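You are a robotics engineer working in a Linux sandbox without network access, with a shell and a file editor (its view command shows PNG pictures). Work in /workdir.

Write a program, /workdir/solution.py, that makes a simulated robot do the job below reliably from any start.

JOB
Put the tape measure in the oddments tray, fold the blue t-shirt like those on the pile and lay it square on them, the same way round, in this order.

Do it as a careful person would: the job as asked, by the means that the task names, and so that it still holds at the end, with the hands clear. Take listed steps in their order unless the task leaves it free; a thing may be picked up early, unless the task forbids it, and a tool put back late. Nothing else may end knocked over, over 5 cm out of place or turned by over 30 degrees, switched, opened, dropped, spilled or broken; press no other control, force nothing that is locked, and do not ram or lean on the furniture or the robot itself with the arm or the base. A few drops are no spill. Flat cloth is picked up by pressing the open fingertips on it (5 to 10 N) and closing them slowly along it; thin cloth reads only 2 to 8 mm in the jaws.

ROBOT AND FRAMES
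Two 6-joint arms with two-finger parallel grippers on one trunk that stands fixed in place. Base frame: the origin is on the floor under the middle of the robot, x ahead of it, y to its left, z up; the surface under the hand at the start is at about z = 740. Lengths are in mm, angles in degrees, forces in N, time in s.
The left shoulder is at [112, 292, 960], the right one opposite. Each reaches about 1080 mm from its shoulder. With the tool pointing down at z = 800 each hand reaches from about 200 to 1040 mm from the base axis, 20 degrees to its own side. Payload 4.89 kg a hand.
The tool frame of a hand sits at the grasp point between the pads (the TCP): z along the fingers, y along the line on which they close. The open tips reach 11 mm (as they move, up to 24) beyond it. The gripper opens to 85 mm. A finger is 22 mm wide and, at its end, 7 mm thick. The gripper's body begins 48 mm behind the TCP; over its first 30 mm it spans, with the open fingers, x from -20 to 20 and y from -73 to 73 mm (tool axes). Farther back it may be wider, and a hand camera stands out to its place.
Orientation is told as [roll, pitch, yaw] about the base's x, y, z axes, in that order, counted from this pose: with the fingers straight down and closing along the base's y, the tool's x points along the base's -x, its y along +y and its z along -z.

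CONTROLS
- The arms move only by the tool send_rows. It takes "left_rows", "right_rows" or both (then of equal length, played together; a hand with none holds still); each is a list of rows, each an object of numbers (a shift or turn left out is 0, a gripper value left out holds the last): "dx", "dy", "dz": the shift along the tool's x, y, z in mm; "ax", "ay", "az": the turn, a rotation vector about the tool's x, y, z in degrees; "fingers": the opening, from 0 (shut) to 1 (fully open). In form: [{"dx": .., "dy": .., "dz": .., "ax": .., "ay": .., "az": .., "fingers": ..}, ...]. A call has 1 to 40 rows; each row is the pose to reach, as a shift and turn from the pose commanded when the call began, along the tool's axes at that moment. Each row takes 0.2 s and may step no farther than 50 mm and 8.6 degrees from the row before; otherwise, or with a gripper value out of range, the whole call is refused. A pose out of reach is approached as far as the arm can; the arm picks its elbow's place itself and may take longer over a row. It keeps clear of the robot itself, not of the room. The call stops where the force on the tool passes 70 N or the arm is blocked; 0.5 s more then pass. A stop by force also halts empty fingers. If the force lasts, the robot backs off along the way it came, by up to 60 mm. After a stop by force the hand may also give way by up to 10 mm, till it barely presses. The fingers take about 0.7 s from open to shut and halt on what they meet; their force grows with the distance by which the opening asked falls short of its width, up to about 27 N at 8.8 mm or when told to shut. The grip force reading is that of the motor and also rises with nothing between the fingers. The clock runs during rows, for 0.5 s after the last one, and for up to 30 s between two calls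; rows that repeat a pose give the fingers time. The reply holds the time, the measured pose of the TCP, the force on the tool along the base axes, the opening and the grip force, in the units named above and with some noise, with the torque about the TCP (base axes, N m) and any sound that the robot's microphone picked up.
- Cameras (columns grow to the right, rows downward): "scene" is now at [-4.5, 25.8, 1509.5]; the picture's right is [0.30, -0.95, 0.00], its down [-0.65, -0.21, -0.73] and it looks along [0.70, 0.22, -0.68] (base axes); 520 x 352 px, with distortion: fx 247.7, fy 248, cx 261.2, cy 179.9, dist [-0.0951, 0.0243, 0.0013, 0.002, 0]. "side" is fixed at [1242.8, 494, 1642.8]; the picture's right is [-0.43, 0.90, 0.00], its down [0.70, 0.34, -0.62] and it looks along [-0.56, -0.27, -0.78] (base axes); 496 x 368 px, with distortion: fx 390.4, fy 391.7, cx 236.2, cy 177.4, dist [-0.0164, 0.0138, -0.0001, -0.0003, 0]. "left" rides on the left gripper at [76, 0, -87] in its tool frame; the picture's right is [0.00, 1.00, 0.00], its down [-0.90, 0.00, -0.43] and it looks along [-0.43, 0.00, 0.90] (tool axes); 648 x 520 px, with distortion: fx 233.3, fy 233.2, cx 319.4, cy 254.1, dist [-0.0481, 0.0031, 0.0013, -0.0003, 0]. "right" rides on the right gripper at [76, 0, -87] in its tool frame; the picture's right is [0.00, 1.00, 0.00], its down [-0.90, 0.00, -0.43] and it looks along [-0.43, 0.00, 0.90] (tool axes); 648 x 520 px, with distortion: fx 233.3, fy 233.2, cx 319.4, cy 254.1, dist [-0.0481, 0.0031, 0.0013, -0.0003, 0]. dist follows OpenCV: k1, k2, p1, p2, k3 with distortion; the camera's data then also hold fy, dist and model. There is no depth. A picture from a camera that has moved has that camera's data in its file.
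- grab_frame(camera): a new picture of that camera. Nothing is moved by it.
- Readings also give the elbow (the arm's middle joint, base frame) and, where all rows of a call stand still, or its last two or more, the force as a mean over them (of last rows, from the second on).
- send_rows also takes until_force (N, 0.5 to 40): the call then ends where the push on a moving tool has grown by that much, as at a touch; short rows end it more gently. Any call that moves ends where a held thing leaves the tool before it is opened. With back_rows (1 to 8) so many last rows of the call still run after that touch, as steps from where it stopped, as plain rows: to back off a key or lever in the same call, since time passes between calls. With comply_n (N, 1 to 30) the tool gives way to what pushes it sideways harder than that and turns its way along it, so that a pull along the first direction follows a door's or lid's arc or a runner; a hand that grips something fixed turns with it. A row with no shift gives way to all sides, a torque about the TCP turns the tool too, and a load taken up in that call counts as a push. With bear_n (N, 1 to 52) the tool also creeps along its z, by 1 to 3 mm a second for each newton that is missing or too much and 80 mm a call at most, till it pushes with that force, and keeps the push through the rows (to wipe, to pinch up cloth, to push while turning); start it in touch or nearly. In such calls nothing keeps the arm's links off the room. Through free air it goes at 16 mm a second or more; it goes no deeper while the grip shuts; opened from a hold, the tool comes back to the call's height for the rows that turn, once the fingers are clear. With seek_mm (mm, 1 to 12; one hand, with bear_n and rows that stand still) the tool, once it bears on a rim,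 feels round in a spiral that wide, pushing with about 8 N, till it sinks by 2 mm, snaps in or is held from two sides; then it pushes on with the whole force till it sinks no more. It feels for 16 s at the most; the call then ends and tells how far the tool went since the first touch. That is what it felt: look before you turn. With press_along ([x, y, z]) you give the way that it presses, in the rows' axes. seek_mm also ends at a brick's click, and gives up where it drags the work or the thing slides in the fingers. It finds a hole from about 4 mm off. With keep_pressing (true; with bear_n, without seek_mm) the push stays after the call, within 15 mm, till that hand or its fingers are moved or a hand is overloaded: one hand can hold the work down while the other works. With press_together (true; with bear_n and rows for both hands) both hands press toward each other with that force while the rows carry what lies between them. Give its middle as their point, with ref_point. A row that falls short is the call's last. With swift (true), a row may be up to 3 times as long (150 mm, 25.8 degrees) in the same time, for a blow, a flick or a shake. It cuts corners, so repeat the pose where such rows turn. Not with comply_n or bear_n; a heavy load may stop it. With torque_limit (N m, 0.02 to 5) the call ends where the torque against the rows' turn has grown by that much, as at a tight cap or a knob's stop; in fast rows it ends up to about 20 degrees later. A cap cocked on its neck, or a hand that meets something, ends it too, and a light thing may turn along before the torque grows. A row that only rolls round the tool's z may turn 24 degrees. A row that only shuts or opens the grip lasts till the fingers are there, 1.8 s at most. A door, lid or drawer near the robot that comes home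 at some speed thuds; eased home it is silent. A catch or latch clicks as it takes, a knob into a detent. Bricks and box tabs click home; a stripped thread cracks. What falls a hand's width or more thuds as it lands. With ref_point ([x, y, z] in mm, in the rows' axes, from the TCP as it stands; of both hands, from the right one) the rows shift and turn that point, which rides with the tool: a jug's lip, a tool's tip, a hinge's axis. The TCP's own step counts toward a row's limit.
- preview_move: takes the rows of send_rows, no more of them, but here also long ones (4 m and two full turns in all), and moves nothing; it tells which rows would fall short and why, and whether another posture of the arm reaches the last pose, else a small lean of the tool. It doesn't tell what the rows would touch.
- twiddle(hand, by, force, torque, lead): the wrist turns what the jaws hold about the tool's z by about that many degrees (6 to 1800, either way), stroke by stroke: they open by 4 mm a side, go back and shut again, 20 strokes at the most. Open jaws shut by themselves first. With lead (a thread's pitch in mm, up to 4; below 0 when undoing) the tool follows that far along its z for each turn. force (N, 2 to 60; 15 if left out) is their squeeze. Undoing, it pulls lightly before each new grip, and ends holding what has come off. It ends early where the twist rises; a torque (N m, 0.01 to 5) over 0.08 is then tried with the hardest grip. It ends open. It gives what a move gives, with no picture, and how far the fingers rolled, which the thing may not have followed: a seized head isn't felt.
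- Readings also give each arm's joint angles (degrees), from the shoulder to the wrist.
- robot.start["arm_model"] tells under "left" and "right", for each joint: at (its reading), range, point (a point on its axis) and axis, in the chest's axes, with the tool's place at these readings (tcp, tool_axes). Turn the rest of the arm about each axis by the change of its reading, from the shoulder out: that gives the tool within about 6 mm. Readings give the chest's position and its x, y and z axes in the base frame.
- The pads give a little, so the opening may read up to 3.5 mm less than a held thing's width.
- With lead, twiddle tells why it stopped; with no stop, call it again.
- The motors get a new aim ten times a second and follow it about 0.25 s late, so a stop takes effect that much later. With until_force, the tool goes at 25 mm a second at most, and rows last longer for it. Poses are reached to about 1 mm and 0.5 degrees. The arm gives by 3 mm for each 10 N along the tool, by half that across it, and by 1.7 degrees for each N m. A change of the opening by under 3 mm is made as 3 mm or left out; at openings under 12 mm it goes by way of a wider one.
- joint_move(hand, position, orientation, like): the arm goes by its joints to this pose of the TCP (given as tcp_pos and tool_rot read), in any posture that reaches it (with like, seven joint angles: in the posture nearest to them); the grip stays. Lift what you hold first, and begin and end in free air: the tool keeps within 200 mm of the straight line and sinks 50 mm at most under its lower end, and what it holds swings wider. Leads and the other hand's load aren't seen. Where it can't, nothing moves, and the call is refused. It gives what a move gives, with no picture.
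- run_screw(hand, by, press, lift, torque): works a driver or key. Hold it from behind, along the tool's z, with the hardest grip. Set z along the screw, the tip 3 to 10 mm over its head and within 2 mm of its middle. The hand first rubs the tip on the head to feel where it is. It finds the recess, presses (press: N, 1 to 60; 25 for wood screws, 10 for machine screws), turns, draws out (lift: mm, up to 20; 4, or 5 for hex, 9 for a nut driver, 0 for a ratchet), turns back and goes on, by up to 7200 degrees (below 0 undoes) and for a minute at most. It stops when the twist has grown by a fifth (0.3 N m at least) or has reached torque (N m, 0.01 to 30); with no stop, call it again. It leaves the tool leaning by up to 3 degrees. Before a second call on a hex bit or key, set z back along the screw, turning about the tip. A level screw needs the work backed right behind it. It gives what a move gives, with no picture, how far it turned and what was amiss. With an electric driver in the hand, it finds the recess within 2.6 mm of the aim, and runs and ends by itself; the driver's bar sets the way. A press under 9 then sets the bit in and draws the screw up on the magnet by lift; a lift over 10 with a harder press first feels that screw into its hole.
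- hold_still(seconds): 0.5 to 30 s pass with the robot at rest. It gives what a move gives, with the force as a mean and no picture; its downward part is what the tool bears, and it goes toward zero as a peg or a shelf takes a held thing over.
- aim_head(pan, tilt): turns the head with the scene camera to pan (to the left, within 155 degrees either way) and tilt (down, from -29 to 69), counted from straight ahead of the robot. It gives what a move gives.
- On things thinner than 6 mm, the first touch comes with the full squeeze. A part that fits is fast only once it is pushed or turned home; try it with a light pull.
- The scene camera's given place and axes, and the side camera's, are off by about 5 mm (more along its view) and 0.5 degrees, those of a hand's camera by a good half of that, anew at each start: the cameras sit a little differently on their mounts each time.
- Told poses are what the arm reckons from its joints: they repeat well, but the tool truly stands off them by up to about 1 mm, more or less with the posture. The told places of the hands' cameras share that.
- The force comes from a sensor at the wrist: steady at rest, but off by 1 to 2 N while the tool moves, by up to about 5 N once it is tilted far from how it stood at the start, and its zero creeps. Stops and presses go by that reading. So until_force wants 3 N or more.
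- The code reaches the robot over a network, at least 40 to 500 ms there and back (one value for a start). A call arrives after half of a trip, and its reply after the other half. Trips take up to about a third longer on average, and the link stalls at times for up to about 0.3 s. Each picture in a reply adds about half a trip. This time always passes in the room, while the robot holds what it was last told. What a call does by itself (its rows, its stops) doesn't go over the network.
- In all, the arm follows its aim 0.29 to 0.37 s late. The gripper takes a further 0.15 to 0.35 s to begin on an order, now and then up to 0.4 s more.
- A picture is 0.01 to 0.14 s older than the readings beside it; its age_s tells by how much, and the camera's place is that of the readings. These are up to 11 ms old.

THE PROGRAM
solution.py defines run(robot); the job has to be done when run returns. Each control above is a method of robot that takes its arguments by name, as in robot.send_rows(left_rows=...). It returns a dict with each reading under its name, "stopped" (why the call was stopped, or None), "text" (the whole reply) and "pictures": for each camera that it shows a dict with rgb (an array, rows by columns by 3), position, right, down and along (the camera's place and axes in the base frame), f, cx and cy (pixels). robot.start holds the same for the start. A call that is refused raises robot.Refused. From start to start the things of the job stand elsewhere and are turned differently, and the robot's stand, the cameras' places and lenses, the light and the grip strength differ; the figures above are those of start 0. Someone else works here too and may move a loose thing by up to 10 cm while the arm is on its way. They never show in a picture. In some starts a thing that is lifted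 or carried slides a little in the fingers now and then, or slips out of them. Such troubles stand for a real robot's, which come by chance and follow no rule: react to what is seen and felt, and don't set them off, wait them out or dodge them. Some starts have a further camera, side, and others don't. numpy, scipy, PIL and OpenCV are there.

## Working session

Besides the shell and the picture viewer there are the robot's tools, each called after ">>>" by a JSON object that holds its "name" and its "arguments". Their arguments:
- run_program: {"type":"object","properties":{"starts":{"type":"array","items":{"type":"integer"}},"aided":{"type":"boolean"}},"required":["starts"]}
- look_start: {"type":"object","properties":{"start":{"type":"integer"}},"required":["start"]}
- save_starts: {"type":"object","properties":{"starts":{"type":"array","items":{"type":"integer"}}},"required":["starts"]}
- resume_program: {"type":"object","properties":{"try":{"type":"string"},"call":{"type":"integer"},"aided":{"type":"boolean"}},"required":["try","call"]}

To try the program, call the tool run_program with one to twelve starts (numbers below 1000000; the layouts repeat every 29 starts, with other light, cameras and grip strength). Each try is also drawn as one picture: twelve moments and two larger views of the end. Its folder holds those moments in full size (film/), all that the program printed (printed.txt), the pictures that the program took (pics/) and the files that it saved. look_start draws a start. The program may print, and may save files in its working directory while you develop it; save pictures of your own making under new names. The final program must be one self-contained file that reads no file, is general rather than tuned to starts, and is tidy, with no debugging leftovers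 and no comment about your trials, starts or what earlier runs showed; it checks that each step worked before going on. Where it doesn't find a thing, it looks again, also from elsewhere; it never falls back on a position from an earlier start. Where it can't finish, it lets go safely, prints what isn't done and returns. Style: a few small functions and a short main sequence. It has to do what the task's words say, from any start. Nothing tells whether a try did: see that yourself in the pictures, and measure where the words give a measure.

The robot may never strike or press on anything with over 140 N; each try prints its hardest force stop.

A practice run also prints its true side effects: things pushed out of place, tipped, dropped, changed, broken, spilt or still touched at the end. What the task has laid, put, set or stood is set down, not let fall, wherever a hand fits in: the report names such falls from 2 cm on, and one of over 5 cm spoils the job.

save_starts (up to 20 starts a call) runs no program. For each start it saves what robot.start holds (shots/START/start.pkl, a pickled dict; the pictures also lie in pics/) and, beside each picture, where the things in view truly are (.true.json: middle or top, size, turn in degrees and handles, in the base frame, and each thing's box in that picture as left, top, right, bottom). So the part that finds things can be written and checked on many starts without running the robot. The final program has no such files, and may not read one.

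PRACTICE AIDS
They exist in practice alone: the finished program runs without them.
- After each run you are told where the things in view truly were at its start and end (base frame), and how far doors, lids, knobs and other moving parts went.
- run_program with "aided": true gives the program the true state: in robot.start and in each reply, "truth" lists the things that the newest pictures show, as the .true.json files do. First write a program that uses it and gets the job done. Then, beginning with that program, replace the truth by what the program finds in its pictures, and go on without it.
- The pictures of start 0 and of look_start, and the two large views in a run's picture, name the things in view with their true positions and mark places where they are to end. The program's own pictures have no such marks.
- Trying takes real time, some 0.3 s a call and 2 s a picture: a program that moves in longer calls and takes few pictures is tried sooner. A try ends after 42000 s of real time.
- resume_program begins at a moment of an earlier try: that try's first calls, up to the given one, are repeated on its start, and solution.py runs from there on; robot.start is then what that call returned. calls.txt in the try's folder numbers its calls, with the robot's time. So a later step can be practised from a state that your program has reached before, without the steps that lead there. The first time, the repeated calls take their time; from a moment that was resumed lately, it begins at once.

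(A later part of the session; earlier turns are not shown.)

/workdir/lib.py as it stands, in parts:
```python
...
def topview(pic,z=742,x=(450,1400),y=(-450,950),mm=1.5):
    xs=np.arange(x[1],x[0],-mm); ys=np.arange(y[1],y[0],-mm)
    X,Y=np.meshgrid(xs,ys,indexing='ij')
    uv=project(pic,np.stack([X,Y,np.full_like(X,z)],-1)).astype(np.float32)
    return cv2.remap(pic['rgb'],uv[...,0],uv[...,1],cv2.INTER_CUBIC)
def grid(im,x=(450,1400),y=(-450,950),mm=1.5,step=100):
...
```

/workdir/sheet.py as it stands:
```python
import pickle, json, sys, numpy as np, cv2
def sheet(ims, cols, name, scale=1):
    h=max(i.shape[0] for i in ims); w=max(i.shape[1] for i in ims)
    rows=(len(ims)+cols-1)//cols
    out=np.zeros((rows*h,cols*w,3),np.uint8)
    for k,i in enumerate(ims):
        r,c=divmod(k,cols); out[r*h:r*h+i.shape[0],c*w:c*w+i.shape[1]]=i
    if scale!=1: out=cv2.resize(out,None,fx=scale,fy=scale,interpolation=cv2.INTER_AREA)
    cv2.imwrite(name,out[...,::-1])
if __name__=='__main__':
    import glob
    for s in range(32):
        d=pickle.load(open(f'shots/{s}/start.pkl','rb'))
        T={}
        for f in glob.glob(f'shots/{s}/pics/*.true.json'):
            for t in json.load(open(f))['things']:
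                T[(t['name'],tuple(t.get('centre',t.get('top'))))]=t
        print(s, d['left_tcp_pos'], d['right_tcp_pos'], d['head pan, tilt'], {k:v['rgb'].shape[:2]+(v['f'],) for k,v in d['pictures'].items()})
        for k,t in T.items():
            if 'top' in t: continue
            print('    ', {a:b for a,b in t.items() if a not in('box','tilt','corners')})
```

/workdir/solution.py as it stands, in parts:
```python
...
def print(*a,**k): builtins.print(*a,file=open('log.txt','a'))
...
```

>>> {"name": "run_program", "arguments": {"starts": [0,1,2,3,4,5,7,8,9,11,14,18], "aided": true}}

```text
start 0: the program ran to its end; ended at 112 s after 54 calls; force stops 0; side effects: none; picture: runs/006_start0/film.png
truly, at the start (base frame, mm): tape measure middle [867.0, -169.0, 790.0], turned -124.0 degrees; oddments tray top [700.0, 640.0, 744.0], turned -90.0 degrees; blue works t-shirt middle [940.0, 234.0, 759.0], its own corners (two of the hem, then the upper outer ends) [[830.0, 503.0, 742.0], [837.0, 32.0, 742.0], [1053.0, 230.0, 775.0], [1056.0, 219.0, 769.0]], the middle of its top edge [709.0, 161.0, 757.0], 34% lying open; oddments tray middle [700.0, 640.0, 752.0], turned -90.0 degrees; folded works t-shirt middle [907.0, -162.0, 769.0], turned -72.0 degrees; folded works t-shirt middle [911.0, -169.0, 749.0], turned -75.0 degrees
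truly, at the end (base frame, mm): tape measure middle [701.0, 637.0, 755.0], turned -43.0 degrees; oddments tray top [700.0, 640.0, 744.0], turned -90.0 degrees; blue works t-shirt middle [747.0, 321.0, 764.0], its own corners (two of the hem, then the upper outer ends) [[691.0, 399.0, 751.0], [727.0, 455.0, 773.0], [733.0, 261.0, 819.0], [814.0, 477.0, 741.0]], the middle of its top edge [742.0, 204.0, 741.0], 21% lying open; folded works t-shirt middle [907.0, -162.0, 769.0], turned -72.0 degrees; folded works t-shirt middle [911.0, -169.0, 749.0], turned -75.0 degrees

start 1: the program ran to its end; ended at 115 s after 54 calls; force stops 0; side effects: none; picture: runs/006_start1/film.png
truly, at the start (base frame, mm): tape measure middle [812.0, -167.0, 790.0], turned -136.0 degrees; oddments tray top [700.0, 640.0, 744.0], turned -90.0 degrees; blue works t-shirt middle [902.0, 288.0, 759.0], its own corners (two of the hem, then the upper outer ends) [[778.0, 552.0, 742.0], [809.0, 82.0, 742.0], [1015.0, 291.0, 775.0], [1019.0, 280.0, 769.0]], the middle of its top edge [675.0, 203.0, 757.0], 34% lying open; oddments tray middle [700.0, 640.0, 752.0], turned -90.0 degrees
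truly, at the end (base frame, mm): tape measure middle [700.0, 645.0, 755.0], turned -54.0 degrees; oddments tray top [700.0, 640.0, 744.0], turned -90.0 degrees; blue works t-shirt middle [755.0, 210.0, 773.0], its own corners (two of the hem, then the upper outer ends) [[661.0, 340.0, 775.0], [803.0, 300.0, 777.0], [674.0, 163.0, 758.0], [814.0, 367.0, 741.0]], the middle of its top edge [712.0, 62.0, 742.0], 16% lying open; folded works t-shirt middle [852.0, -169.0, 769.0], turned -85.0 degrees; folded works t-shirt middle [857.0, -172.0, 749.0], turned -88.0 degrees

start 2: the program ran to its end; ended at 119 s after 54 calls; force stops 0; side effects: none; picture: runs/006_start2/film.png
truly, at the start (base frame, mm): tape measure middle [834.0, -80.0, 790.0], turned -137.0 degrees; oddments tray top [700.0, 740.0, 744.0], turned -90.0 degrees; blue works t-shirt middle [928.0, 385.0, 759.0], its own corners (two of the hem, then the upper outer ends) [[796.0, 645.0, 742.0], [841.0, 176.0, 742.0], [1041.0, 392.0, 775.0], [1045.0, 381.0, 769.0]], the middle of its top edge [704.0, 294.0, 757.0], 34% lying open; folded works t-shirt middle [874.0, -82.0, 769.0], turned -86.0 degrees; folded works t-shirt middle [879.0, -86.0, 749.0], turned -89.0 degrees; oddments tray middle [700.0, 740.0, 752.0], turned -90.0 degrees
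truly, at the end (base frame, mm): tape measure middle [701.0, 744.0, 755.0], turned -59.0 degrees; oddments tray top [700.0, 740.0, 744.0], turned -90.0 degrees; blue works t-shirt middle [898.0, -61.0, 797.0], its own corners (two of the hem, then the upper outer ends) [[857.0, -2.0, 781.0], [931.0, -192.0, 790.0], [1018.0, -172.0, 780.0], [955.0, 102.0, 741.0]], the middle of its top edge [1043.0, 3.0, 794.0], 31% lying open; folded works t-shirt middle [874.0, -82.0, 769.0], turned -86.0 degrees; folded works t-shirt middle [879.0, -86.0, 749.0], turned -89.0 degrees

start 3: the program ran to its end; ended at 142 s after 57 calls; force stops 0; side effects: linen tray was pushed out of place; picture: runs/006_start3/film.png
truly, at the start (base frame, mm): tape measure middle [789.0, -109.0, 790.0], turned -142.0 degrees; oddments tray top [700.0, 690.0, 744.0], turned -90.0 degrees; blue works t-shirt middle [931.0, 312.0, 759.0], its own corners (two of the hem, then the upper outer ends) [[768.0, 554.0, 742.0], [870.0, 94.0, 742.0], [1042.0, 332.0, 775.0], [1047.0, 321.0, 769.0]], the middle of its top edge [720.0, 194.0, 757.0], 34% lying open; folded works t-shirt middle [829.0, -115.0, 769.0], turned -91.0 degrees; folded works t-shirt middle [834.0, -125.0, 749.0], turned -94.0 degrees
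truly, at the end (base frame, mm): tape measure middle [790.0, -109.0, 790.0], turned -141.0 degrees; oddments tray top [693.0, 780.0, 744.0], turned -98.0 degrees; blue works t-shirt middle [757.0, 276.0, 753.0], its own corners (two of the hem, then the upper outer ends) [[722.0, 603.0, 742.0], [733.0, 614.0, 744.0], [756.0, 59.0, 752.0], [714.0, 154.0, 741.0]], the middle of its top edge [852.0, 2.0, 792.0], 44% lying open; folded works t-shirt middle [829.0, -115.0, 769.0], turned -91.0 degrees; folded works t-shirt middle [834.0, -125.0, 749.0], turned -94.0 degrees

start 4: the program ran to its end; ended at 127 s after 54 calls; force stops 0; side effects: none; picture: runs/006_start4/film.png
truly, at the start (base frame, mm): tape measure middle [850.0, -104.0, 790.0], turned -140.0 degrees; oddments tray top [700.0, 740.0, 744.0], turned -90.0 degrees; blue works t-shirt middle [863.0, 350.0, 759.0], its own corners (two of the hem, then the upper outer ends) [[746.0, 617.0, 742.0], [764.0, 147.0, 742.0], [976.0, 350.0, 775.0], [979.0, 339.0, 769.0]], the middle of its top edge [634.0, 272.0, 757.0], 34% lying open
truly, at the end (base frame, mm): tape measure middle [699.0, 740.0, 755.0], turned -62.0 degrees; oddments tray top [700.0, 740.0, 744.0], turned -90.0 degrees; blue works t-shirt middle [914.0, -67.0, 797.0], its own corners (two of the hem, then the upper outer ends) [[1000.0, 26.0, 753.0], [932.0, -113.0, 795.0], [1013.0, -192.0, 781.0], [1078.0, 41.0, 743.0]], the middle of its top edge [1067.0, -26.0, 791.0], 29% lying open; folded works t-shirt middle [889.0, -109.0, 769.0], turned -89.0 degrees; folded works t-shirt middle [896.0, -117.0, 749.0], turned -92.0 degrees

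start 5: the program ran to its end; ended at 121 s after 54 calls; force stops 0; side effects: none; picture: runs/006_start5/film.png
truly, at the start (base frame, mm): tape measure middle [778.0, -149.0, 790.0], turned -141.0 degrees; oddments tray top [700.0, 690.0, 744.0], turned -90.0 degrees; blue works t-shirt middle [860.0, 311.0, 759.0], its own corners (two of the hem, then the upper outer ends) [[744.0, 579.0, 742.0], [761.0, 108.0, 742.0], [973.0, 310.0, 775.0], [976.0, 299.0, 769.0]], the middle of its top edge [631.0, 234.0, 757.0], 34% lying open; oddments tray middle [700.0, 690.0, 752.0], turned -90.0 degrees; folded works t-shirt middle [818.0, -153.0, 769.0], turned -90.0 degrees; folded works t-shirt middle [824.0, -162.0, 749.0], turned -92.0 degrees
truly, at the end (base frame, mm): tape measure middle [703.0, 691.0, 755.0], turned -57.0 degrees; oddments tray top [700.0, 690.0, 744.0], turned -90.0 degrees; blue works t-shirt middle [750.0, 370.0, 763.0], its own corners (two of the hem, then the upper outer ends) [[679.0, 496.0, 746.0], [726.0, 511.0, 783.0], [650.0, 162.0, 747.0], [794.0, 503.0, 741.0]], the middle of its top edge [785.0, 252.0, 742.0], 25% lying open; folded works t-shirt middle [818.0, -153.0, 769.0], turned -90.0 degrees; folded works t-shirt middle [824.0, -162.0, 749.0], turned -92.0 degrees

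start 7: the program ran to its end; ended at 121 s after 54 calls; force stops 0; side effects: none; picture: runs/006_start7/film.png
truly, at the start (base frame, mm): tape measure middle [807.0, -190.0, 790.0], turned -139.0 degrees; oddments tray top [700.0, 640.0, 744.0], turned -90.0 degrees; blue works t-shirt middle [890.0, 258.0, 759.0], its own corners (two of the hem, then the upper outer ends) [[854.0, 547.0, 742.0], [738.0, 91.0, 742.0], [999.0, 225.0, 775.0], [999.0, 214.0, 769.0]], the middle of its top edge [648.0, 248.0, 757.0], 35% lying open; oddments tray middle [700.0, 640.0, 752.0], turned -90.0 degrees; folded works t-shirt middle [847.0, -194.0, 769.0], turned -88.0 degrees
truly, at the end (base frame, mm): tape measure middle [701.0, 643.0, 755.0], turned -57.0 degrees; oddments tray top [700.0, 640.0, 744.0], turned -90.0 degrees; blue works t-shirt middle [774.0, 173.0, 770.0], its own corners (two of the hem, then the upper outer ends) [[703.0, 224.0, 741.0], [828.0, 233.0, 783.0], [753.0, 62.0, 741.0], [882.0, 189.0, 741.0]], the middle of its top edge [803.0, 92.0, 757.0], 14% lying open; folded works t-shirt middle [847.0, -194.0, 769.0], turned -88.0 degrees; folded works t-shirt middle [852.0, -200.0, 749.0], turned -90.0 degrees

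start 8: the program crashed; ended at 49 s after 19 calls; force stops 0; side effects: shirt is still touched; picture: runs/006_start8/film.png
truly, at the start (base frame, mm): tape measure middle [876.0, -114.0, 790.0], turned -143.0 degrees; oddments tray top [700.0, 690.0, 744.0], turned -90.0 degrees; blue works t-shirt middle [902.0, 278.0, 759.0], its own corners (two of the hem, then the upper outer ends) [[822.0, 559.0, 742.0], [777.0, 90.0, 742.0], [1014.0, 263.0, 775.0], [1016.0, 252.0, 769.0]], the middle of its top edge [664.0, 231.0, 757.0], 34% lying open; oddments tray middle [700.0, 690.0, 752.0], turned -90.0 degrees
truly, at the end (base frame, mm): tape measure middle [699.0, 699.0, 755.0], turned -64.0 degrees; oddments tray top [700.0, 690.0, 744.0], turned -90.0 degrees; blue works t-shirt middle [873.0, 346.0, 798.0], its own corners (two of the hem, then the upper outer ends) [[835.0, 494.0, 1037.0], [844.0, 226.0, 764.0], [969.0, 323.0, 755.0], [968.0, 316.0, 751.0]], the middle of its top edge [918.0, 219.0, 753.0], 18% lying open; folded works t-shirt middle [915.0, -120.0, 769.0], turned -92.0 degrees; folded works t-shirt middle [921.0, -131.0, 749.0], turned -94.0 degrees; oddments tray middle [700.0, 690.0, 752.0], turned -90.0 degrees
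Traceback (most recent call last):
  File "solution.py", line 262, in run
    g.send({h:[(w[k][0]-TIP*w[k][1][:,2],w[k][1],None) for w in W] for k,h in enumerate(HANDS)},swift=True); g.show('laid'); shirt(g,'b')
    ~~~~~~^^^^^^^^^^^^^^^^^^^^^^^^^^^^^^^^^^^^^^^^^^^^^^^^^^^^^^^^^^^^^^^^^^^^^^^^^^^^^^^^^^^^^^^^^^^^^^^^^
  File "solution.py", line 65, in send
    s.last=s.robot.send_rows(**rows,**kw)
           ~~~~~~~~~~~~~~~~~^^^^^^^^^^^^^
Refused: row 1 steps farther than a row can; nothing moved

start 9: the program ran to its end; ended at 146 s after 64 calls; force stops 0; side effects: none; picture: runs/006_start9/film.png
truly, at the start (base frame, mm): tape measure middle [898.0, -166.0, 790.0], turned -147.0 degrees; oddments tray top [750.0, 640.0, 744.0], turned -90.0 degrees; blue works t-shirt middle [946.0, 218.0, 759.0], its own corners (two of the hem, then the upper outer ends) [[847.0, 492.0, 742.0], [835.0, 21.0, 742.0], [1059.0, 210.0, 775.0], [1062.0, 199.0, 769.0]], the middle of its top edge [713.0, 154.0, 757.0], 34% lying open; oddments tray middle [750.0, 640.0, 752.0], turned -90.0 degrees
truly, at the end (base frame, mm): tape measure middle [852.0, -109.0, 790.0], turned -152.0 degrees; oddments tray top [731.0, 661.0, 744.0], turned -83.0 degrees; blue works t-shirt middle [778.0, -9.0, 786.0], its own corners (two of the hem, then the upper outer ends) [[771.0, 114.0, 749.0], [851.0, 43.0, 781.0], [725.0, -56.0, 764.0], [817.0, 73.0, 741.0]], the middle of its top edge [694.0, -51.0, 742.0], 14% lying open; folded works t-shirt middle [952.0, -166.0, 769.0], turned -99.0 degrees; folded works t-shirt middle [955.0, -176.0, 749.0], turned -101.0 degrees

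start 11: the program ran to its end; ended at 103 s after 54 calls; force stops 1, the hardest at 81 N; side effects: none; picture: runs/006_start11/film.png
truly, at the start (base frame, mm): tape measure middle [829.0, -144.0, 790.0], turned -134.0 degrees; oddments tray top [700.0, 690.0, 744.0], turned -90.0 degrees; blue works t-shirt middle [888.0, 302.0, 759.0], its own corners (two of the hem, then the upper outer ends) [[864.0, 593.0, 742.0], [730.0, 141.0, 742.0], [995.0, 265.0, 775.0], [995.0, 254.0, 769.0]], the middle of its top edge [646.0, 302.0, 757.0], 34% lying open; oddments tray middle [700.0, 690.0, 752.0], turned -90.0 degrees
truly, at the end (base frame, mm): tape measure middle [702.0, 685.0, 755.0], turned -53.0 degrees; oddments tray top [700.0, 690.0, 744.0], turned -90.0 degrees; blue works t-shirt middle [755.0, 341.0, 764.0], its own corners (two of the hem, then the upper outer ends) [[698.0, 362.0, 752.0], [697.0, 431.0, 757.0], [679.0, 109.0, 741.0], [743.0, 545.0, 741.0]], the middle of its top edge [750.0, 246.0, 742.0], 23% lying open; folded works t-shirt middle [869.0, -144.0, 769.0], turned -82.0 degrees; folded works t-shirt middle [873.0, -144.0, 749.0], turned -85.0 degrees

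start 14: the program ran to its end; ended at 104 s after 54 calls; force stops 0; side effects: none; picture: runs/006_start14/film.png
truly, at the start (base frame, mm): tape measure middle [832.0, -35.0, 790.0], turned -148.0 degrees; oddments tray top [700.0, 740.0, 744.0], turned -90.0 degrees; blue works t-shirt middle [925.0, 337.0, 759.0], its own corners (two of the hem, then the upper outer ends) [[852.0, 619.0, 742.0], [795.0, 152.0, 742.0], [1036.0, 318.0, 775.0], [1038.0, 307.0, 769.0]], the middle of its top edge [686.0, 296.0, 757.0], 34% lying open
truly, at the end (base frame, mm): tape measure middle [699.0, 746.0, 755.0], turned -72.0 degrees; oddments tray top [700.0, 740.0, 744.0], turned -90.0 degrees; blue works t-shirt middle [786.0, 370.0, 765.0], its own corners (two of the hem, then the upper outer ends) [[649.0, 536.0, 742.0], [671.0, 363.0, 757.0], [871.0, 224.0, 742.0], [818.0, 518.0, 741.0]], the middle of its top edge [799.0, 318.0, 741.0], 22% lying open; folded works t-shirt middle [870.0, -45.0, 769.0], turned -96.0 degrees; folded works t-shirt middle [874.0, -58.0, 749.0], turned -99.0 degrees

start 18: the program ran to its end; ended at 129 s after 54 calls; force stops 0; side effects: none; picture: runs/006_start18/film.png
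truly, at the start (base frame, mm): tape measure middle [792.0, -153.0, 790.0], turned -150.0 degrees; oddments tray top [700.0, 640.0, 744.0], turned -90.0 degrees; blue works t-shirt middle [857.0, 220.0, 759.0], its own corners (two of the hem, then the upper outer ends) [[744.0, 489.0, 742.0], [757.0, 18.0, 742.0], [971.0, 218.0, 775.0], [974.0, 207.0, 769.0]], the middle of its top edge [628.0, 144.0, 757.0], 34% lying open; oddments tray middle [700.0, 640.0, 752.0], turned -90.0 degrees
truly, at the end (base frame, mm): tape measure middle [701.0, 640.0, 755.0], turned -67.0 degrees; oddments tray top [700.0, 640.0, 744.0], turned -90.0 degrees; blue works t-shirt middle [729.0, 169.0, 776.0], its own corners (two of the hem, then the upper outer ends) [[632.0, 295.0, 747.0], [737.0, 237.0, 831.0], [701.0, 154.0, 762.0], [771.0, 230.0, 741.0]], the middle of its top edge [654.0, 48.0, 751.0], 14% lying open; folded works t-shirt middle [830.0, -165.0, 769.0], turned -99.0 degrees; folded works t-shirt middle [833.0, -175.0, 749.0], turned -101.0 degrees
```

```bash
cd /workdir; cat > short.py <<'E'
import re,sys
run=sys.argv[1]; tags=sys.argv[2].split(',')
for s in sys.argv[3:]:
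    print('==',s)
    for l in open(f'runs/{run}_start{s}/log.txt'):
        w=l.split()
        if w and (w[0] in tags or tags==['all']):
            if '{' in l: l=re.sub(r", 'corners'.*",'',l).replace('.0','').replace("'",'')
            l=re.sub(r'(\d)\.\d(?=[,\]])',r'\1',l).replace(', ',',').replace('None ','')
            print(l.rstrip()[:260])
E
python3 short.py 006 variant,pinch,S,line,taut,span,hang,umax,on 0 1 2 4 5 7
```

```text
== 0
variant A still p w
pinch t=39.6 l [829,468,766] [0,0,-20] F[0,-0,6] gap 6.3 g8.7 | r [843,63,766] [0,-2,30] F[-0,1,6] gap 3.1 g3.5
S [851.  73. 740.] H [628. 114. 740.]
pinch t=68.4 l [625,114,767] [0,-10,-0] F[-0,-0,5] gap 1.7 g27.1 | r [849,74,771] [0,-3,15] F[-0,1,6] gap 6.1 g5.3
line t=71.5 stopped in row 11 (right hand): the held thing left the tool; the commanded pose is now the measured one l [518,258,1065] [-0,-9,-36] F[-0,-0,-0] gap 1.7 g26.9 | r [852,-2,1063] [9,-19,-23] F[-0,0,-1] gap 0.0 g22.1
taut t=74.3 l [518,258,1065] [-0,-9,-36] F[-0,-0,-0] gap 1.7 g26.3 | r [851,-47,1064] [9,-19,-23] F[0,1,-0] gap 0.0 g22.0
span 300.37574394313384
pinch t=93.9 l [816,466,884] [-0,-10,-0] F[-0,0,0] gap 0.0 g22.0 | r [688,419,890] [0,-52,19] F[-1,1,-1] gap 0.0 g21.9
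umax 225
hang t=100.9 l [737,-150,1203] [-52,6,109] F[0,-0,2] gap 0.0 g22.1 | r [791,-276,1210] [-33,-12,142] F[-0,3,-0] gap 0.0 g21.3
on pile t=104.7 l [708,-163,820] [-9,-7,108] F[0,-1,0] gap 0.0 g21.5 | r [759,-289,817] [-1,-28,130] F[0,1,0] gap 0.0 g21.9
== 1
variant A drag p s
pinch t=40.8 l [780,518,767] [-0,-0,-17] F[-0,-0,6] gap 4.8 g6.9 | r [811,116,766] [0,-2,30] F[-0,-0,6] gap 2.8 g32.8
S [839. 112. 740.] H [620. 128. 740.]
pinch t=69.0 l [616,126,768] [-0,-10,-0] F[-1,0,6] gap 3.6 g3.7 | r [837,111,769] [-0,-7,14] F[-0,-0,5] gap 2.0 g32.9
line t=71.6 stopped in row 8 (left hand): the held thing left the tool; the commanded pose is now the measured one l [548,230,982] [0,-9,-22] F[0,-0,-0] gap 0.0 g26.4 | r [844,63,979] [5,-18,-8] F[-0,0,-0] gap 1.5 g32.4
taut t=74.3 l [548,230,982] [0,-9,-22] F[-0,-0,-0] gap 0.0 g25.9 | r [843,18,979] [5,-18,-8] F[-1,0,0] gap 1.5 g32.7
span 208.22918452950356
pinch t=96.2 l [857,563,939] [0,-12,-3] F[-0,-0,0] gap 0.0 g26.5 | r [673,408,941] [3,-49,8] F[-0,-0,0] gap 0.0 g26.2
umax 350
hang t=98.1 l [866,548,911] [-0,-12,-2] F[-0,0,0] gap 0.0 g26.4 | r [667,422,924] [6,-50,9] F[-1,-0,1] gap 0.0 g26.9
on pile t=108.0 l [665,-68,819] [-9,-7,96] F[-0,0,0] gap 0.0 g26.4 | r [695,-317,819] [-1,-29,118] F[-0,-0,1] gap 0.0 g26.8
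== 2
variant B still q w
pinch t=39.6 l [796,610,766] [-0,-0,-16] F[-1,-0,6] gap 6.4 g7.5 | r [834,205,768] [-0,-20,32] F[-0,-0,7] gap 2.0 g30.2
S [893. 110. 740.] H [628. 160. 740.]
pinch t=64.3 l [626,159,767] [0,-10,0] F[0,-0,6] gap 2.4 g29.6 | r [890,108,766] [0,-18,14] F[-1,-0,5] gap 2.0 g29.7
line t=70.2 l [740,657,1238] [7,-10,-91] F[-0,-0,-0] gap 2.0 g30.2 | r [728,92,1235] [39,-17,-87] F[-0,1,-0] gap 2.0 g29.6
taut t=73.0 l [740,656,1238] [7,-10,-91] F[-0,-0,-0] gap 2.0 g29.5 | r [728,48,1235] [39,-17,-87] F[0,1,-0] gap 2.0 g29.8
span 606.6749716096415
pinch t=99.6 l [851,403,768] [-0,-9,-90] F[-2,-0,6] gap 5.2 g4.3 | r [660,397,767] [-0,-26,75] F[1,-0,7] gap 3.2 g4.1
umax 380
hang t=106.1 l [818,9,1205] [-11,-42,9] F[2,1,0] gap 2.4 g30.2 | r [843,-185,1208] [-10,17,170] F[0,1,-0] gap 2.8 g3.8
on pile t=110.0 l [678,-1,819] [-2,-19,4] F[2,-1,0] gap 2.4 g30.2 | r [707,-199,819] [-2,-16,170] F[0,1,-0] gap 2.8 g3.8
== 4
variant A swing p w
pinch t=40.5 l [744,584,766] [0,-0,-19] F[-0,0,6] gap 5.9 g6.5 | r [763,175,767] [0,-2,28] F[-1,1,5] gap 2.3 g27.8
S [901. 102. 740.] H [630. 134. 740.]
pinch t=69.7 l [626,133,766] [-0,-10,0] F[-0,-0,6] gap 2.0 g27.5 | r [897,100,767] [0,-18,14] F[-2,1,5] gap 2.0 g27.9
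line t=75.6 l [644,653,1242] [-0,-9,-90] F[-0,-0,-0] gap 2.0 g27.9 | r [632,92,1237] [25,-18,-83] F[-1,2,-1] gap 1.7 g27.8
taut t=78.5 l [644,652,1242] [-0,-9,-90] F[-0,-0,-0] gap 2.0 g27.7 | r [632,48,1237] [26,-18,-83] F[-1,3,-1] gap 1.7 g27.1
span 603.4696655506856
pinch t=108.0 l [826,406,768] [-0,-10,0] F[-0,0,5] gap 5.3 g4.6 | r [667,404,772] [8,-29,17] F[-0,1,6] gap 2.3 g28.1
umax 320
hang t=114.6 l [829,-29,1196] [-56,7,91] F[-1,-0,-4] gap 2.6 g28.0 | r [845,-199,1203] [-34,-8,122] F[0,2,-0] gap 2.3 g28.4
on pile t=118.8 l [705,-32,821] [-9,-7,91] F[0,-0,0] gap 2.3 g27.5 | r [714,-201,819] [-2,-25,113] F[0,0,1] gap 2.3 g27.4
== 5
variant B still r s
pinch t=48.1 l [746,545,766] [-0,-0,-20] F[-1,-0,6] gap 4.8 g4.3 | r [762,141,766] [0,-0,27] F[0,1,5] gap 4.8 g5.7
S [835. 128. 740.] H [630. 106. 740.]
pinch t=77.8 l [628,105,767] [-0,-10,0] F[0,1,6] gap 1.6 g41.2 | r [833,128,769] [0,-8,15] F[-0,0,5] gap 2.0 g41.8
line t=81.3 stopped in row 13 (right hand): the held thing left the tool; the commanded pose is now the measured one l [541,344,1084] [0,-9,-42] F[-0,0,-0] gap 1.6 g41.5 | r [839,53,1081] [14,-24,-31] F[1,0,-0] gap 0.0 g33.7
taut t=84.2 l [542,344,1084] [0,-9,-42] F[-0,0,-0] gap 1.6 g42.1 | r [839,8,1081] [14,-24,-31] F[0,0,0] gap 0.0 g33.5
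span 330.73553964395995
pinch t=103.7 l [799,561,963] [-0,-13,-4] F[-0,0,0] gap 0.0 g33.8 | r [706,348,971] [1,-46,-1] F[1,0,0] gap 0.0 g33.4
umax 345
hang t=105.4 l [800,557,955] [-0,-13,-4] F[-1,0,0] gap 0.0 g33.8 | r [704,353,966] [2,-46,-1] F[1,0,-0] gap 0.0 g33.7
on pile t=114.0 l [638,-99,819] [-9,-7,92] F[0,-0,0] gap 0.0 g33.8 | r [644,-237,819] [-12,-31,107] F[0,-0,0] gap 0.0 g33.5
== 7
variant A still q s
pinch t=40.8 l [852,514,767] [0,0,-39] F[-1,-0,5] gap 4.8 g5.0 | r [750,112,766] [0,-0,9] F[0,0,6] gap 5.1 g4.0
S [839. 146. 740.] H [630. 134. 740.]
pinch t=72.0 l [629,133,767] [0,-10,0] F[0,0,6] gap 3.2 g4.3 | r [836,145,771] [0,-12,15] F[-0,0,6] gap 3.2 g20.5
line t=75.1 stopped in row 10 (left hand): the held thing left the tool; the commanded pose is now the measured one l [533,284,1014] [-0,-10,-27] F[-0,-0,0] gap 0.0 g16.9 | r [845,88,1012] [7,-26,-15] F[-0,0,0] gap 3.2 g20.8
taut t=78.0 l [533,284,1014] [-0,-10,-27] F[0,-0,0] gap 0.0 g16.8 | r [845,43,1012] [7,-26,-15] F[-0,0,-0] gap 3.2 g20.8
span 236.84239229124674
pinch t=98.2 l [904,504,859] [0,-9,-90] F[0,-0,0] gap 42.8 g0.1 | r [631,480,865] [-27,-37,89] F[0,0,-0] gap 42.8 g0.1
umax 355
hang t=106.0 l [894,-60,1205] [-15,-49,10] F[0,0,-0] gap 0.0 g16.7 | r [916,-327,1212] [-12,17,169] F[0,0,0] gap 0.0 g15.7
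on pile t=111.9 l [661,-75,818] [-2,-19,3] F[0,0,0] gap 0.0 g16.6 | r [688,-339,819] [-2,-24,168] F[0,-0,-0] gap 0.0 g16.2
```

```bash
cd /workdir; cat > pics.py <<'E'
import pickle,numpy as np,os,sys,cv2
from lib import *
from sheet import sheet
run=sys.argv[1]; names=sys.argv[2].split(','); cols=int(sys.argv[3]); scale=float(sys.argv[4]); ims=[]
for s in sys.argv[5:]:
    for n in names:
        top=n.startswith('^'); f=f'runs/{run}_start{s}/{n.lstrip("^")}.pkl'
        if not os.path.exists(f): im=np.zeros((10,10,3),np.uint8)
        else:
            p=pickle.load(open(f,'rb')); kw=dict(x=(550,1150),y=(-350,750),mm=1.8)
            if n.startswith('^^'): kw=dict(x=(580,1180),y=(-400,200),mm=1.25)
            im=grid(topview(p,775 if n.startswith('^^') else 748,**kw),**kw) if top else p['rgb'].copy()
            cv2.putText(im,f'{s} {n}',(40,20),0,.6,(255,255,0),2)
        ims.append(im)
sheet(ims,cols,'v/t.png',scale)
E
python3 pics.py 006 ^c_right 3 1 0 1 2 3 4 5 7 9 11 14 18
```

```text
(no output)
```

View /workdir/v/t.png

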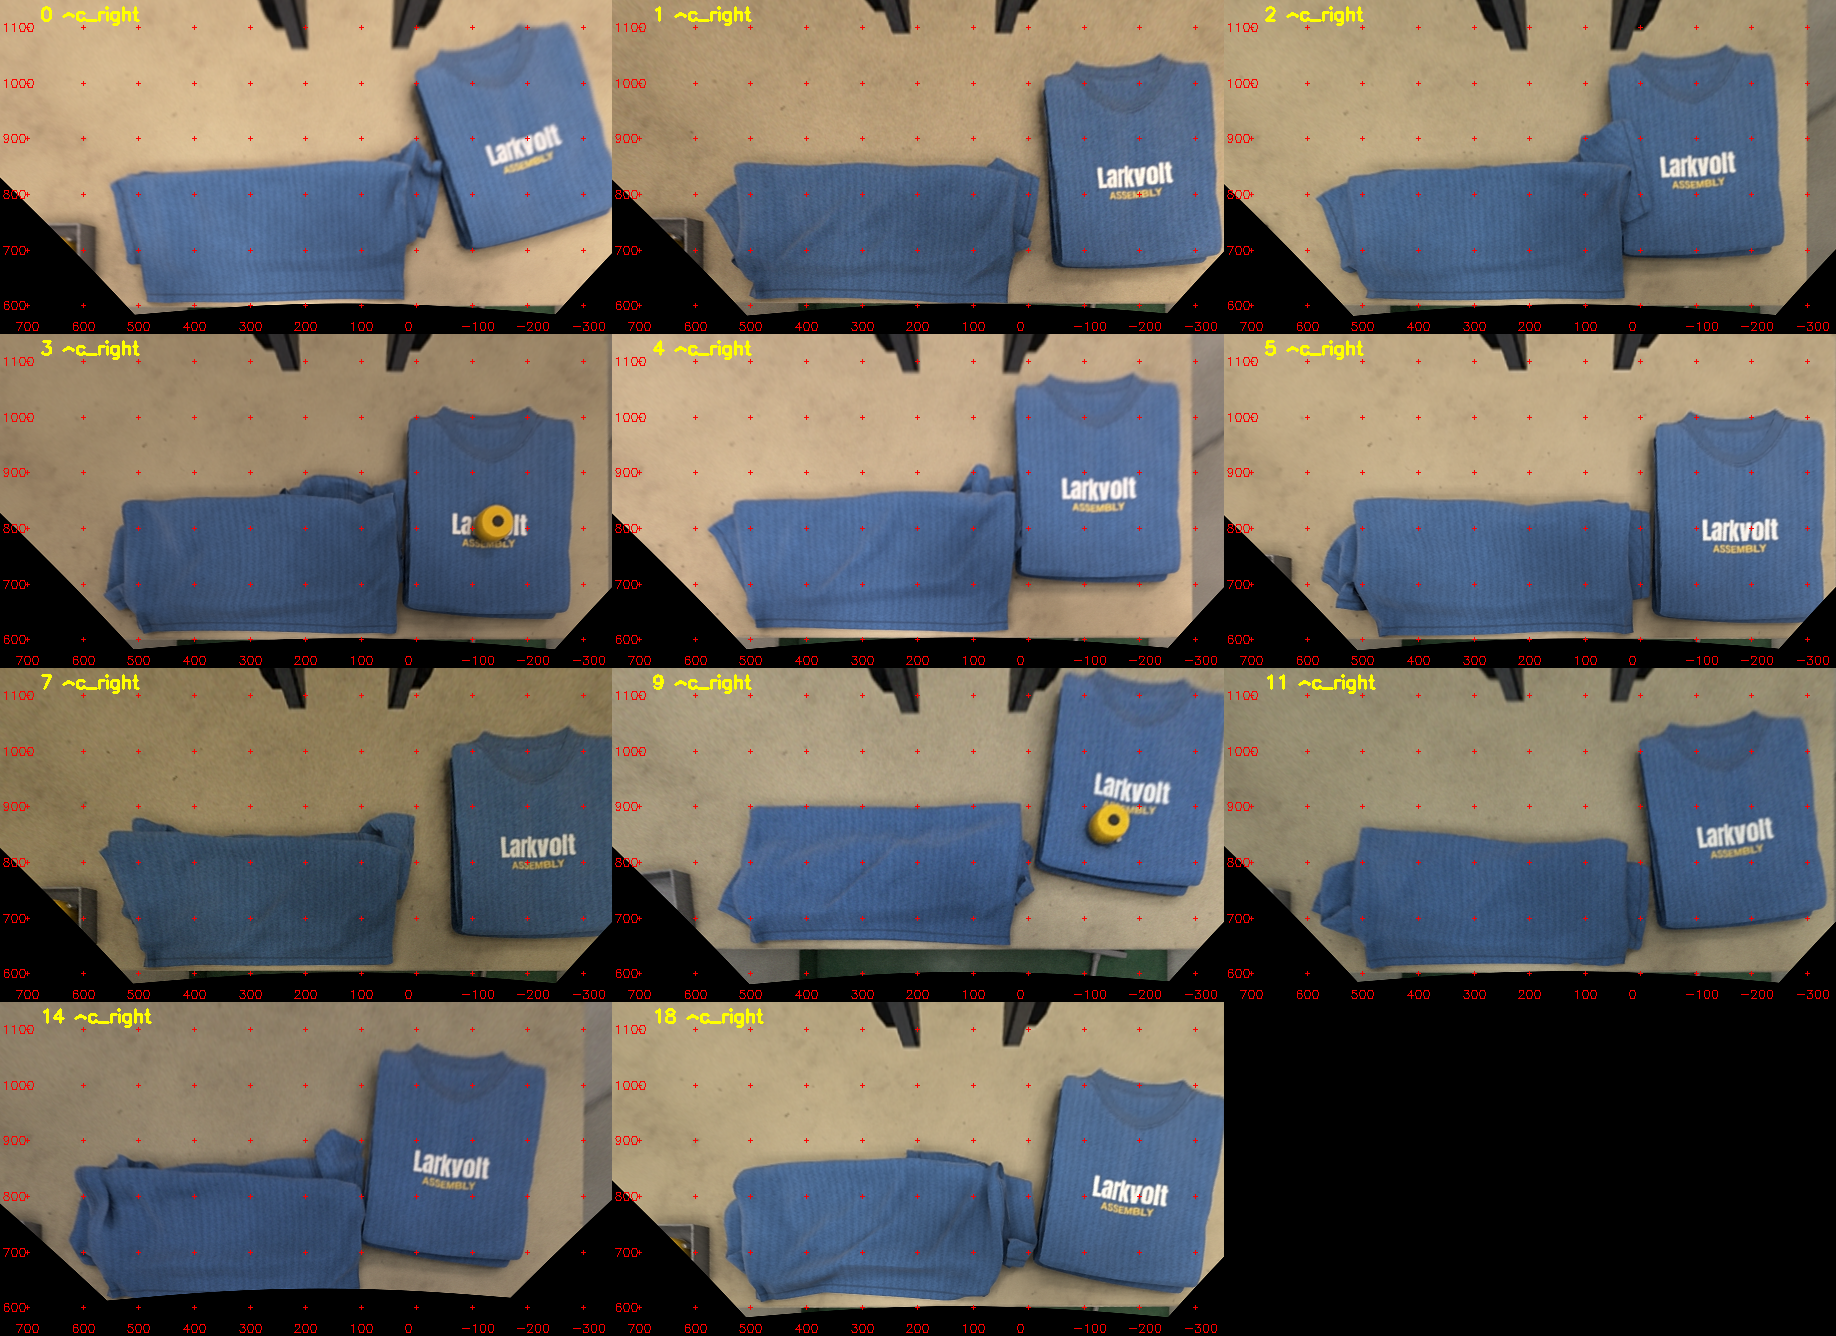

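```bash
cd /workdir; python3 pics.py 006 b 4 .9 0 1 2 3 4 5 7 9 11 14 18; cp v/t.png v/t1.png; python3 pics.py 006 f,g,i,k,l,m 3 1.1 2 4; python3 short.py 006 variant,lift,laid,b 0 1 2 3 4 5 7 8 9 11 14 18 | cut -c1-200
```

```text
== 0
variant A still p w
lift t=44.0 l [681,481,1342] [0,-75,-0] F[-0,-2,2] gap 3.6 g26.6 | r [681,31,1342] [-0,-75,0] F[-1,3,-3] gap 2.3 g26.8
laid t=46.9 l [653,479,1191] [-0,-70,1] F[0,-2,3] gap 3.6 g27.2 | r [653,28,1191] [-1,-70,0] F[-1,3,-2] gap 2.3 g26.6
    b {own_corners: [[669,492,1171],[674,23,1161],[853,-22,762],[844,533,742]],neck: [738,220,742],top_z: 1199,lies_open: 0.29
== 1
variant A drag p s
lift t=45.1 l [682,478,1344] [0,-76,-0] F[0,-3,0] gap 4.3 g6.4 | r [681,30,1342] [-0,-75,0] F[-1,2,-0] gap 2.8 g33.2
laid t=47.9 l [650,480,1190] [0,-70,0] F[0,-2,0] gap 4.3 g6.3 | r [651,29,1189] [-0,-70,0] F[-0,3,-0] gap 2.8 g32.8
    b {own_corners: [[677,490,1167],[673,18,1163],[842,-2,752],[785,554,741]],neck: [748,261,742],top_z: 1203,lies_open: 0.28
== 2
variant B still q w
lift t=44.6 l [623,487,1342] [-0,-75,0] F[4,2,0] gap 4.0 g29.1 | r [622,38,1342] [-0,-75,0] F[0,3,-0] gap 2.0 g30.1
laid t=47.5 l [653,486,1192] [0,-70,-0] F[5,2,0] gap 4.0 g29.8 | r [652,36,1192] [-0,-70,0] F[0,3,0] gap 2.0 g29.5
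    b {own_corners: [[678,500,1170],[676,33,1164],[911,59,782],[813,568,741]],neck: [754,258,742],top_z: 1203,lies_open: 0.31
== 3
variant C drag r w
lift t=72.5 l [680,477,1342] [0,-76,-1] F[-0,-3,-1] gap 4.4 g6.5 | r [683,29,1341] [-0,-75,0] F[-0,1,-1] gap 2.4 g26.1
laid t=75.7 l [649,479,1191] [-0,-70,0] F[-0,-4,-1] gap 4.4 g6.1 | r [650,30,1192] [0,-70,-1] F[-0,1,0] gap 2.4 g24.9
    b {own_corners: [[677,491,1169],[676,30,1162],[877,43,741],[750,480,741]],neck: [797,262,742],top_z: 1205,lies_open: 0.29
== 4
variant A swing p w
lift t=45.0 l [683,479,1343] [0,-75,-0] F[-0,-1,-3] gap 4.3 g27.5 | r [682,30,1342] [-0,-75,0] F[-1,7,-1] gap 2.3 g27.9
laid t=47.9 l [652,479,1192] [-0,-70,0] F[-0,-2,-3] gap 4.3 g28.2 | r [652,29,1192] [-0,-70,0] F[-1,7,-1] gap 2.3 g27.4
    b {own_corners: [[673,491,1170],[679,28,1166],[893,54,741],[822,553,741]],neck: [746,249,742],top_z: 1205,lies_open: 0.29
== 5
variant B still r s
lift t=52.8 l [622,476,1342] [1,-76,-1] F[-1,-2,-1] gap 3.2 g41.3 | r [623,32,1342] [-0,-76,0] F[2,1,-1] gap 4.8 g6.2
laid t=55.8 l [652,480,1194] [-0,-70,0] F[-1,-3,-0] gap 3.2 g41.6 | r [651,29,1193] [0,-70,0] F[2,2,-1] gap 4.8 g6.4
    b {own_corners: [[675,492,1170],[678,21,1165],[840,7,741],[729,539,741]],neck: [769,280,742],top_z: 1207,lies_open: 0.28
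== 7
variant A still q s
lift t=45.5 l [680,482,1342] [-1,-75,0] F[-0,0,-0] gap 4.4 g4.1 | r [682,31,1344] [-1,-75,1] F[-4,1,1] gap 2.1 g20.3
laid t=48.5 l [651,479,1190] [0,-71,0] F[0,0,0] gap 4.4 g4.4 | r [649,30,1190] [0,-70,-0] F[-3,1,2] gap 2.1 g20.7
    b {own_corners: [[677,489,1161],[675,38,1162],[886,34,741],[836,551,741]],neck: [736,296,751],top_z: 1199,lies_open: 0.29
== 8
variant C drag q w
lift t=48.0 stopped in row 10 (right hand): the held thing left the tool; the commanded pose is now the measured one l [818,485,1071] [2,-52,-5] F[-0,-0,-0] gap 4.8 g4.3 | r [814,40,1071] [-1,-52,2] F
== 9
variant A drag p w
lift t=80.0 l [681,475,1343] [0,-75,-0] F[-0,-7,2] gap 3.9 g20.8 | r [682,30,1342] [-1,-75,1] F[-2,0,-1] gap 4.4 g21.2
laid t=82.8 l [702,480,1240] [-0,-76,0] F[-0,-8,2] gap 3.9 g20.8 | r [700,29,1239] [1,-76,-1] F[-2,1,-1] gap 4.4 g20.4
    b {own_corners: [[729,492,1213],[731,18,1221],[846,10,741],[759,544,741]],neck: [773,259,749],top_z: 1256,lies_open: 0.21
== 11
variant B swing r s
lift t=42.8 l [621,478,1341] [-0,-76,0] F[-5,-1,2] gap 4.0 g29.9 | r [621,29,1343] [0,-75,-0] F[-0,0,3] gap 2.2 g29.8
laid t=45.7 l [654,480,1195] [0,-70,-0] F[-5,-1,1] gap 4.0 g29.8 | r [654,29,1195] [-0,-71,0] F[-0,1,3] gap 2.2 g29.6
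    b {own_corners: [[676,491,1163],[671,17,1177],[835,14,742],[746,572,741]],neck: [778,282,742],top_z: 1212,lies_open: 0.27
== 14
variant A still p s
lift t=45.2 l [682,544,1343] [-0,-75,0] F[-2,0,-0] gap 4.5 g4.4 | r [684,91,1342] [0,-75,-0] F[2,1,-2] gap 1.9 g9.0
laid t=48.5 l [651,543,1191] [0,-70,-0] F[-2,1,-0] gap 4.5 g4.0 | r [650,93,1191] [-0,-70,0] F[2,1,-1] gap 1.9 g8.2
    b {own_corners: [[677,553,1165],[675,89,1161],[897,123,750],[792,558,741]],neck: [761,375,742],top_z: 1203,lies_open: 0.29
== 18
variant C swing q w
lift t=49.9 l [684,478,1343] [0,-75,-1] F[-2,0,-1] gap 2.9 g44.4 | r [683,31,1342] [-1,-75,1] F[-1,4,-1] gap 1.5 g44.0
laid t=53.1 l [654,479,1192] [0,-71,0] F[-2,0,-1] gap 2.9 g44.3 | r [652,30,1193] [0,-70,-0] F[-1,4,-1] gap 1.5 g43.9
    b {own_corners: [[676,492,1169],[690,38,1173],[786,56,741],[775,500,741]],neck: [832,258,742],top_z: 1205,lies_open: 0.29
```

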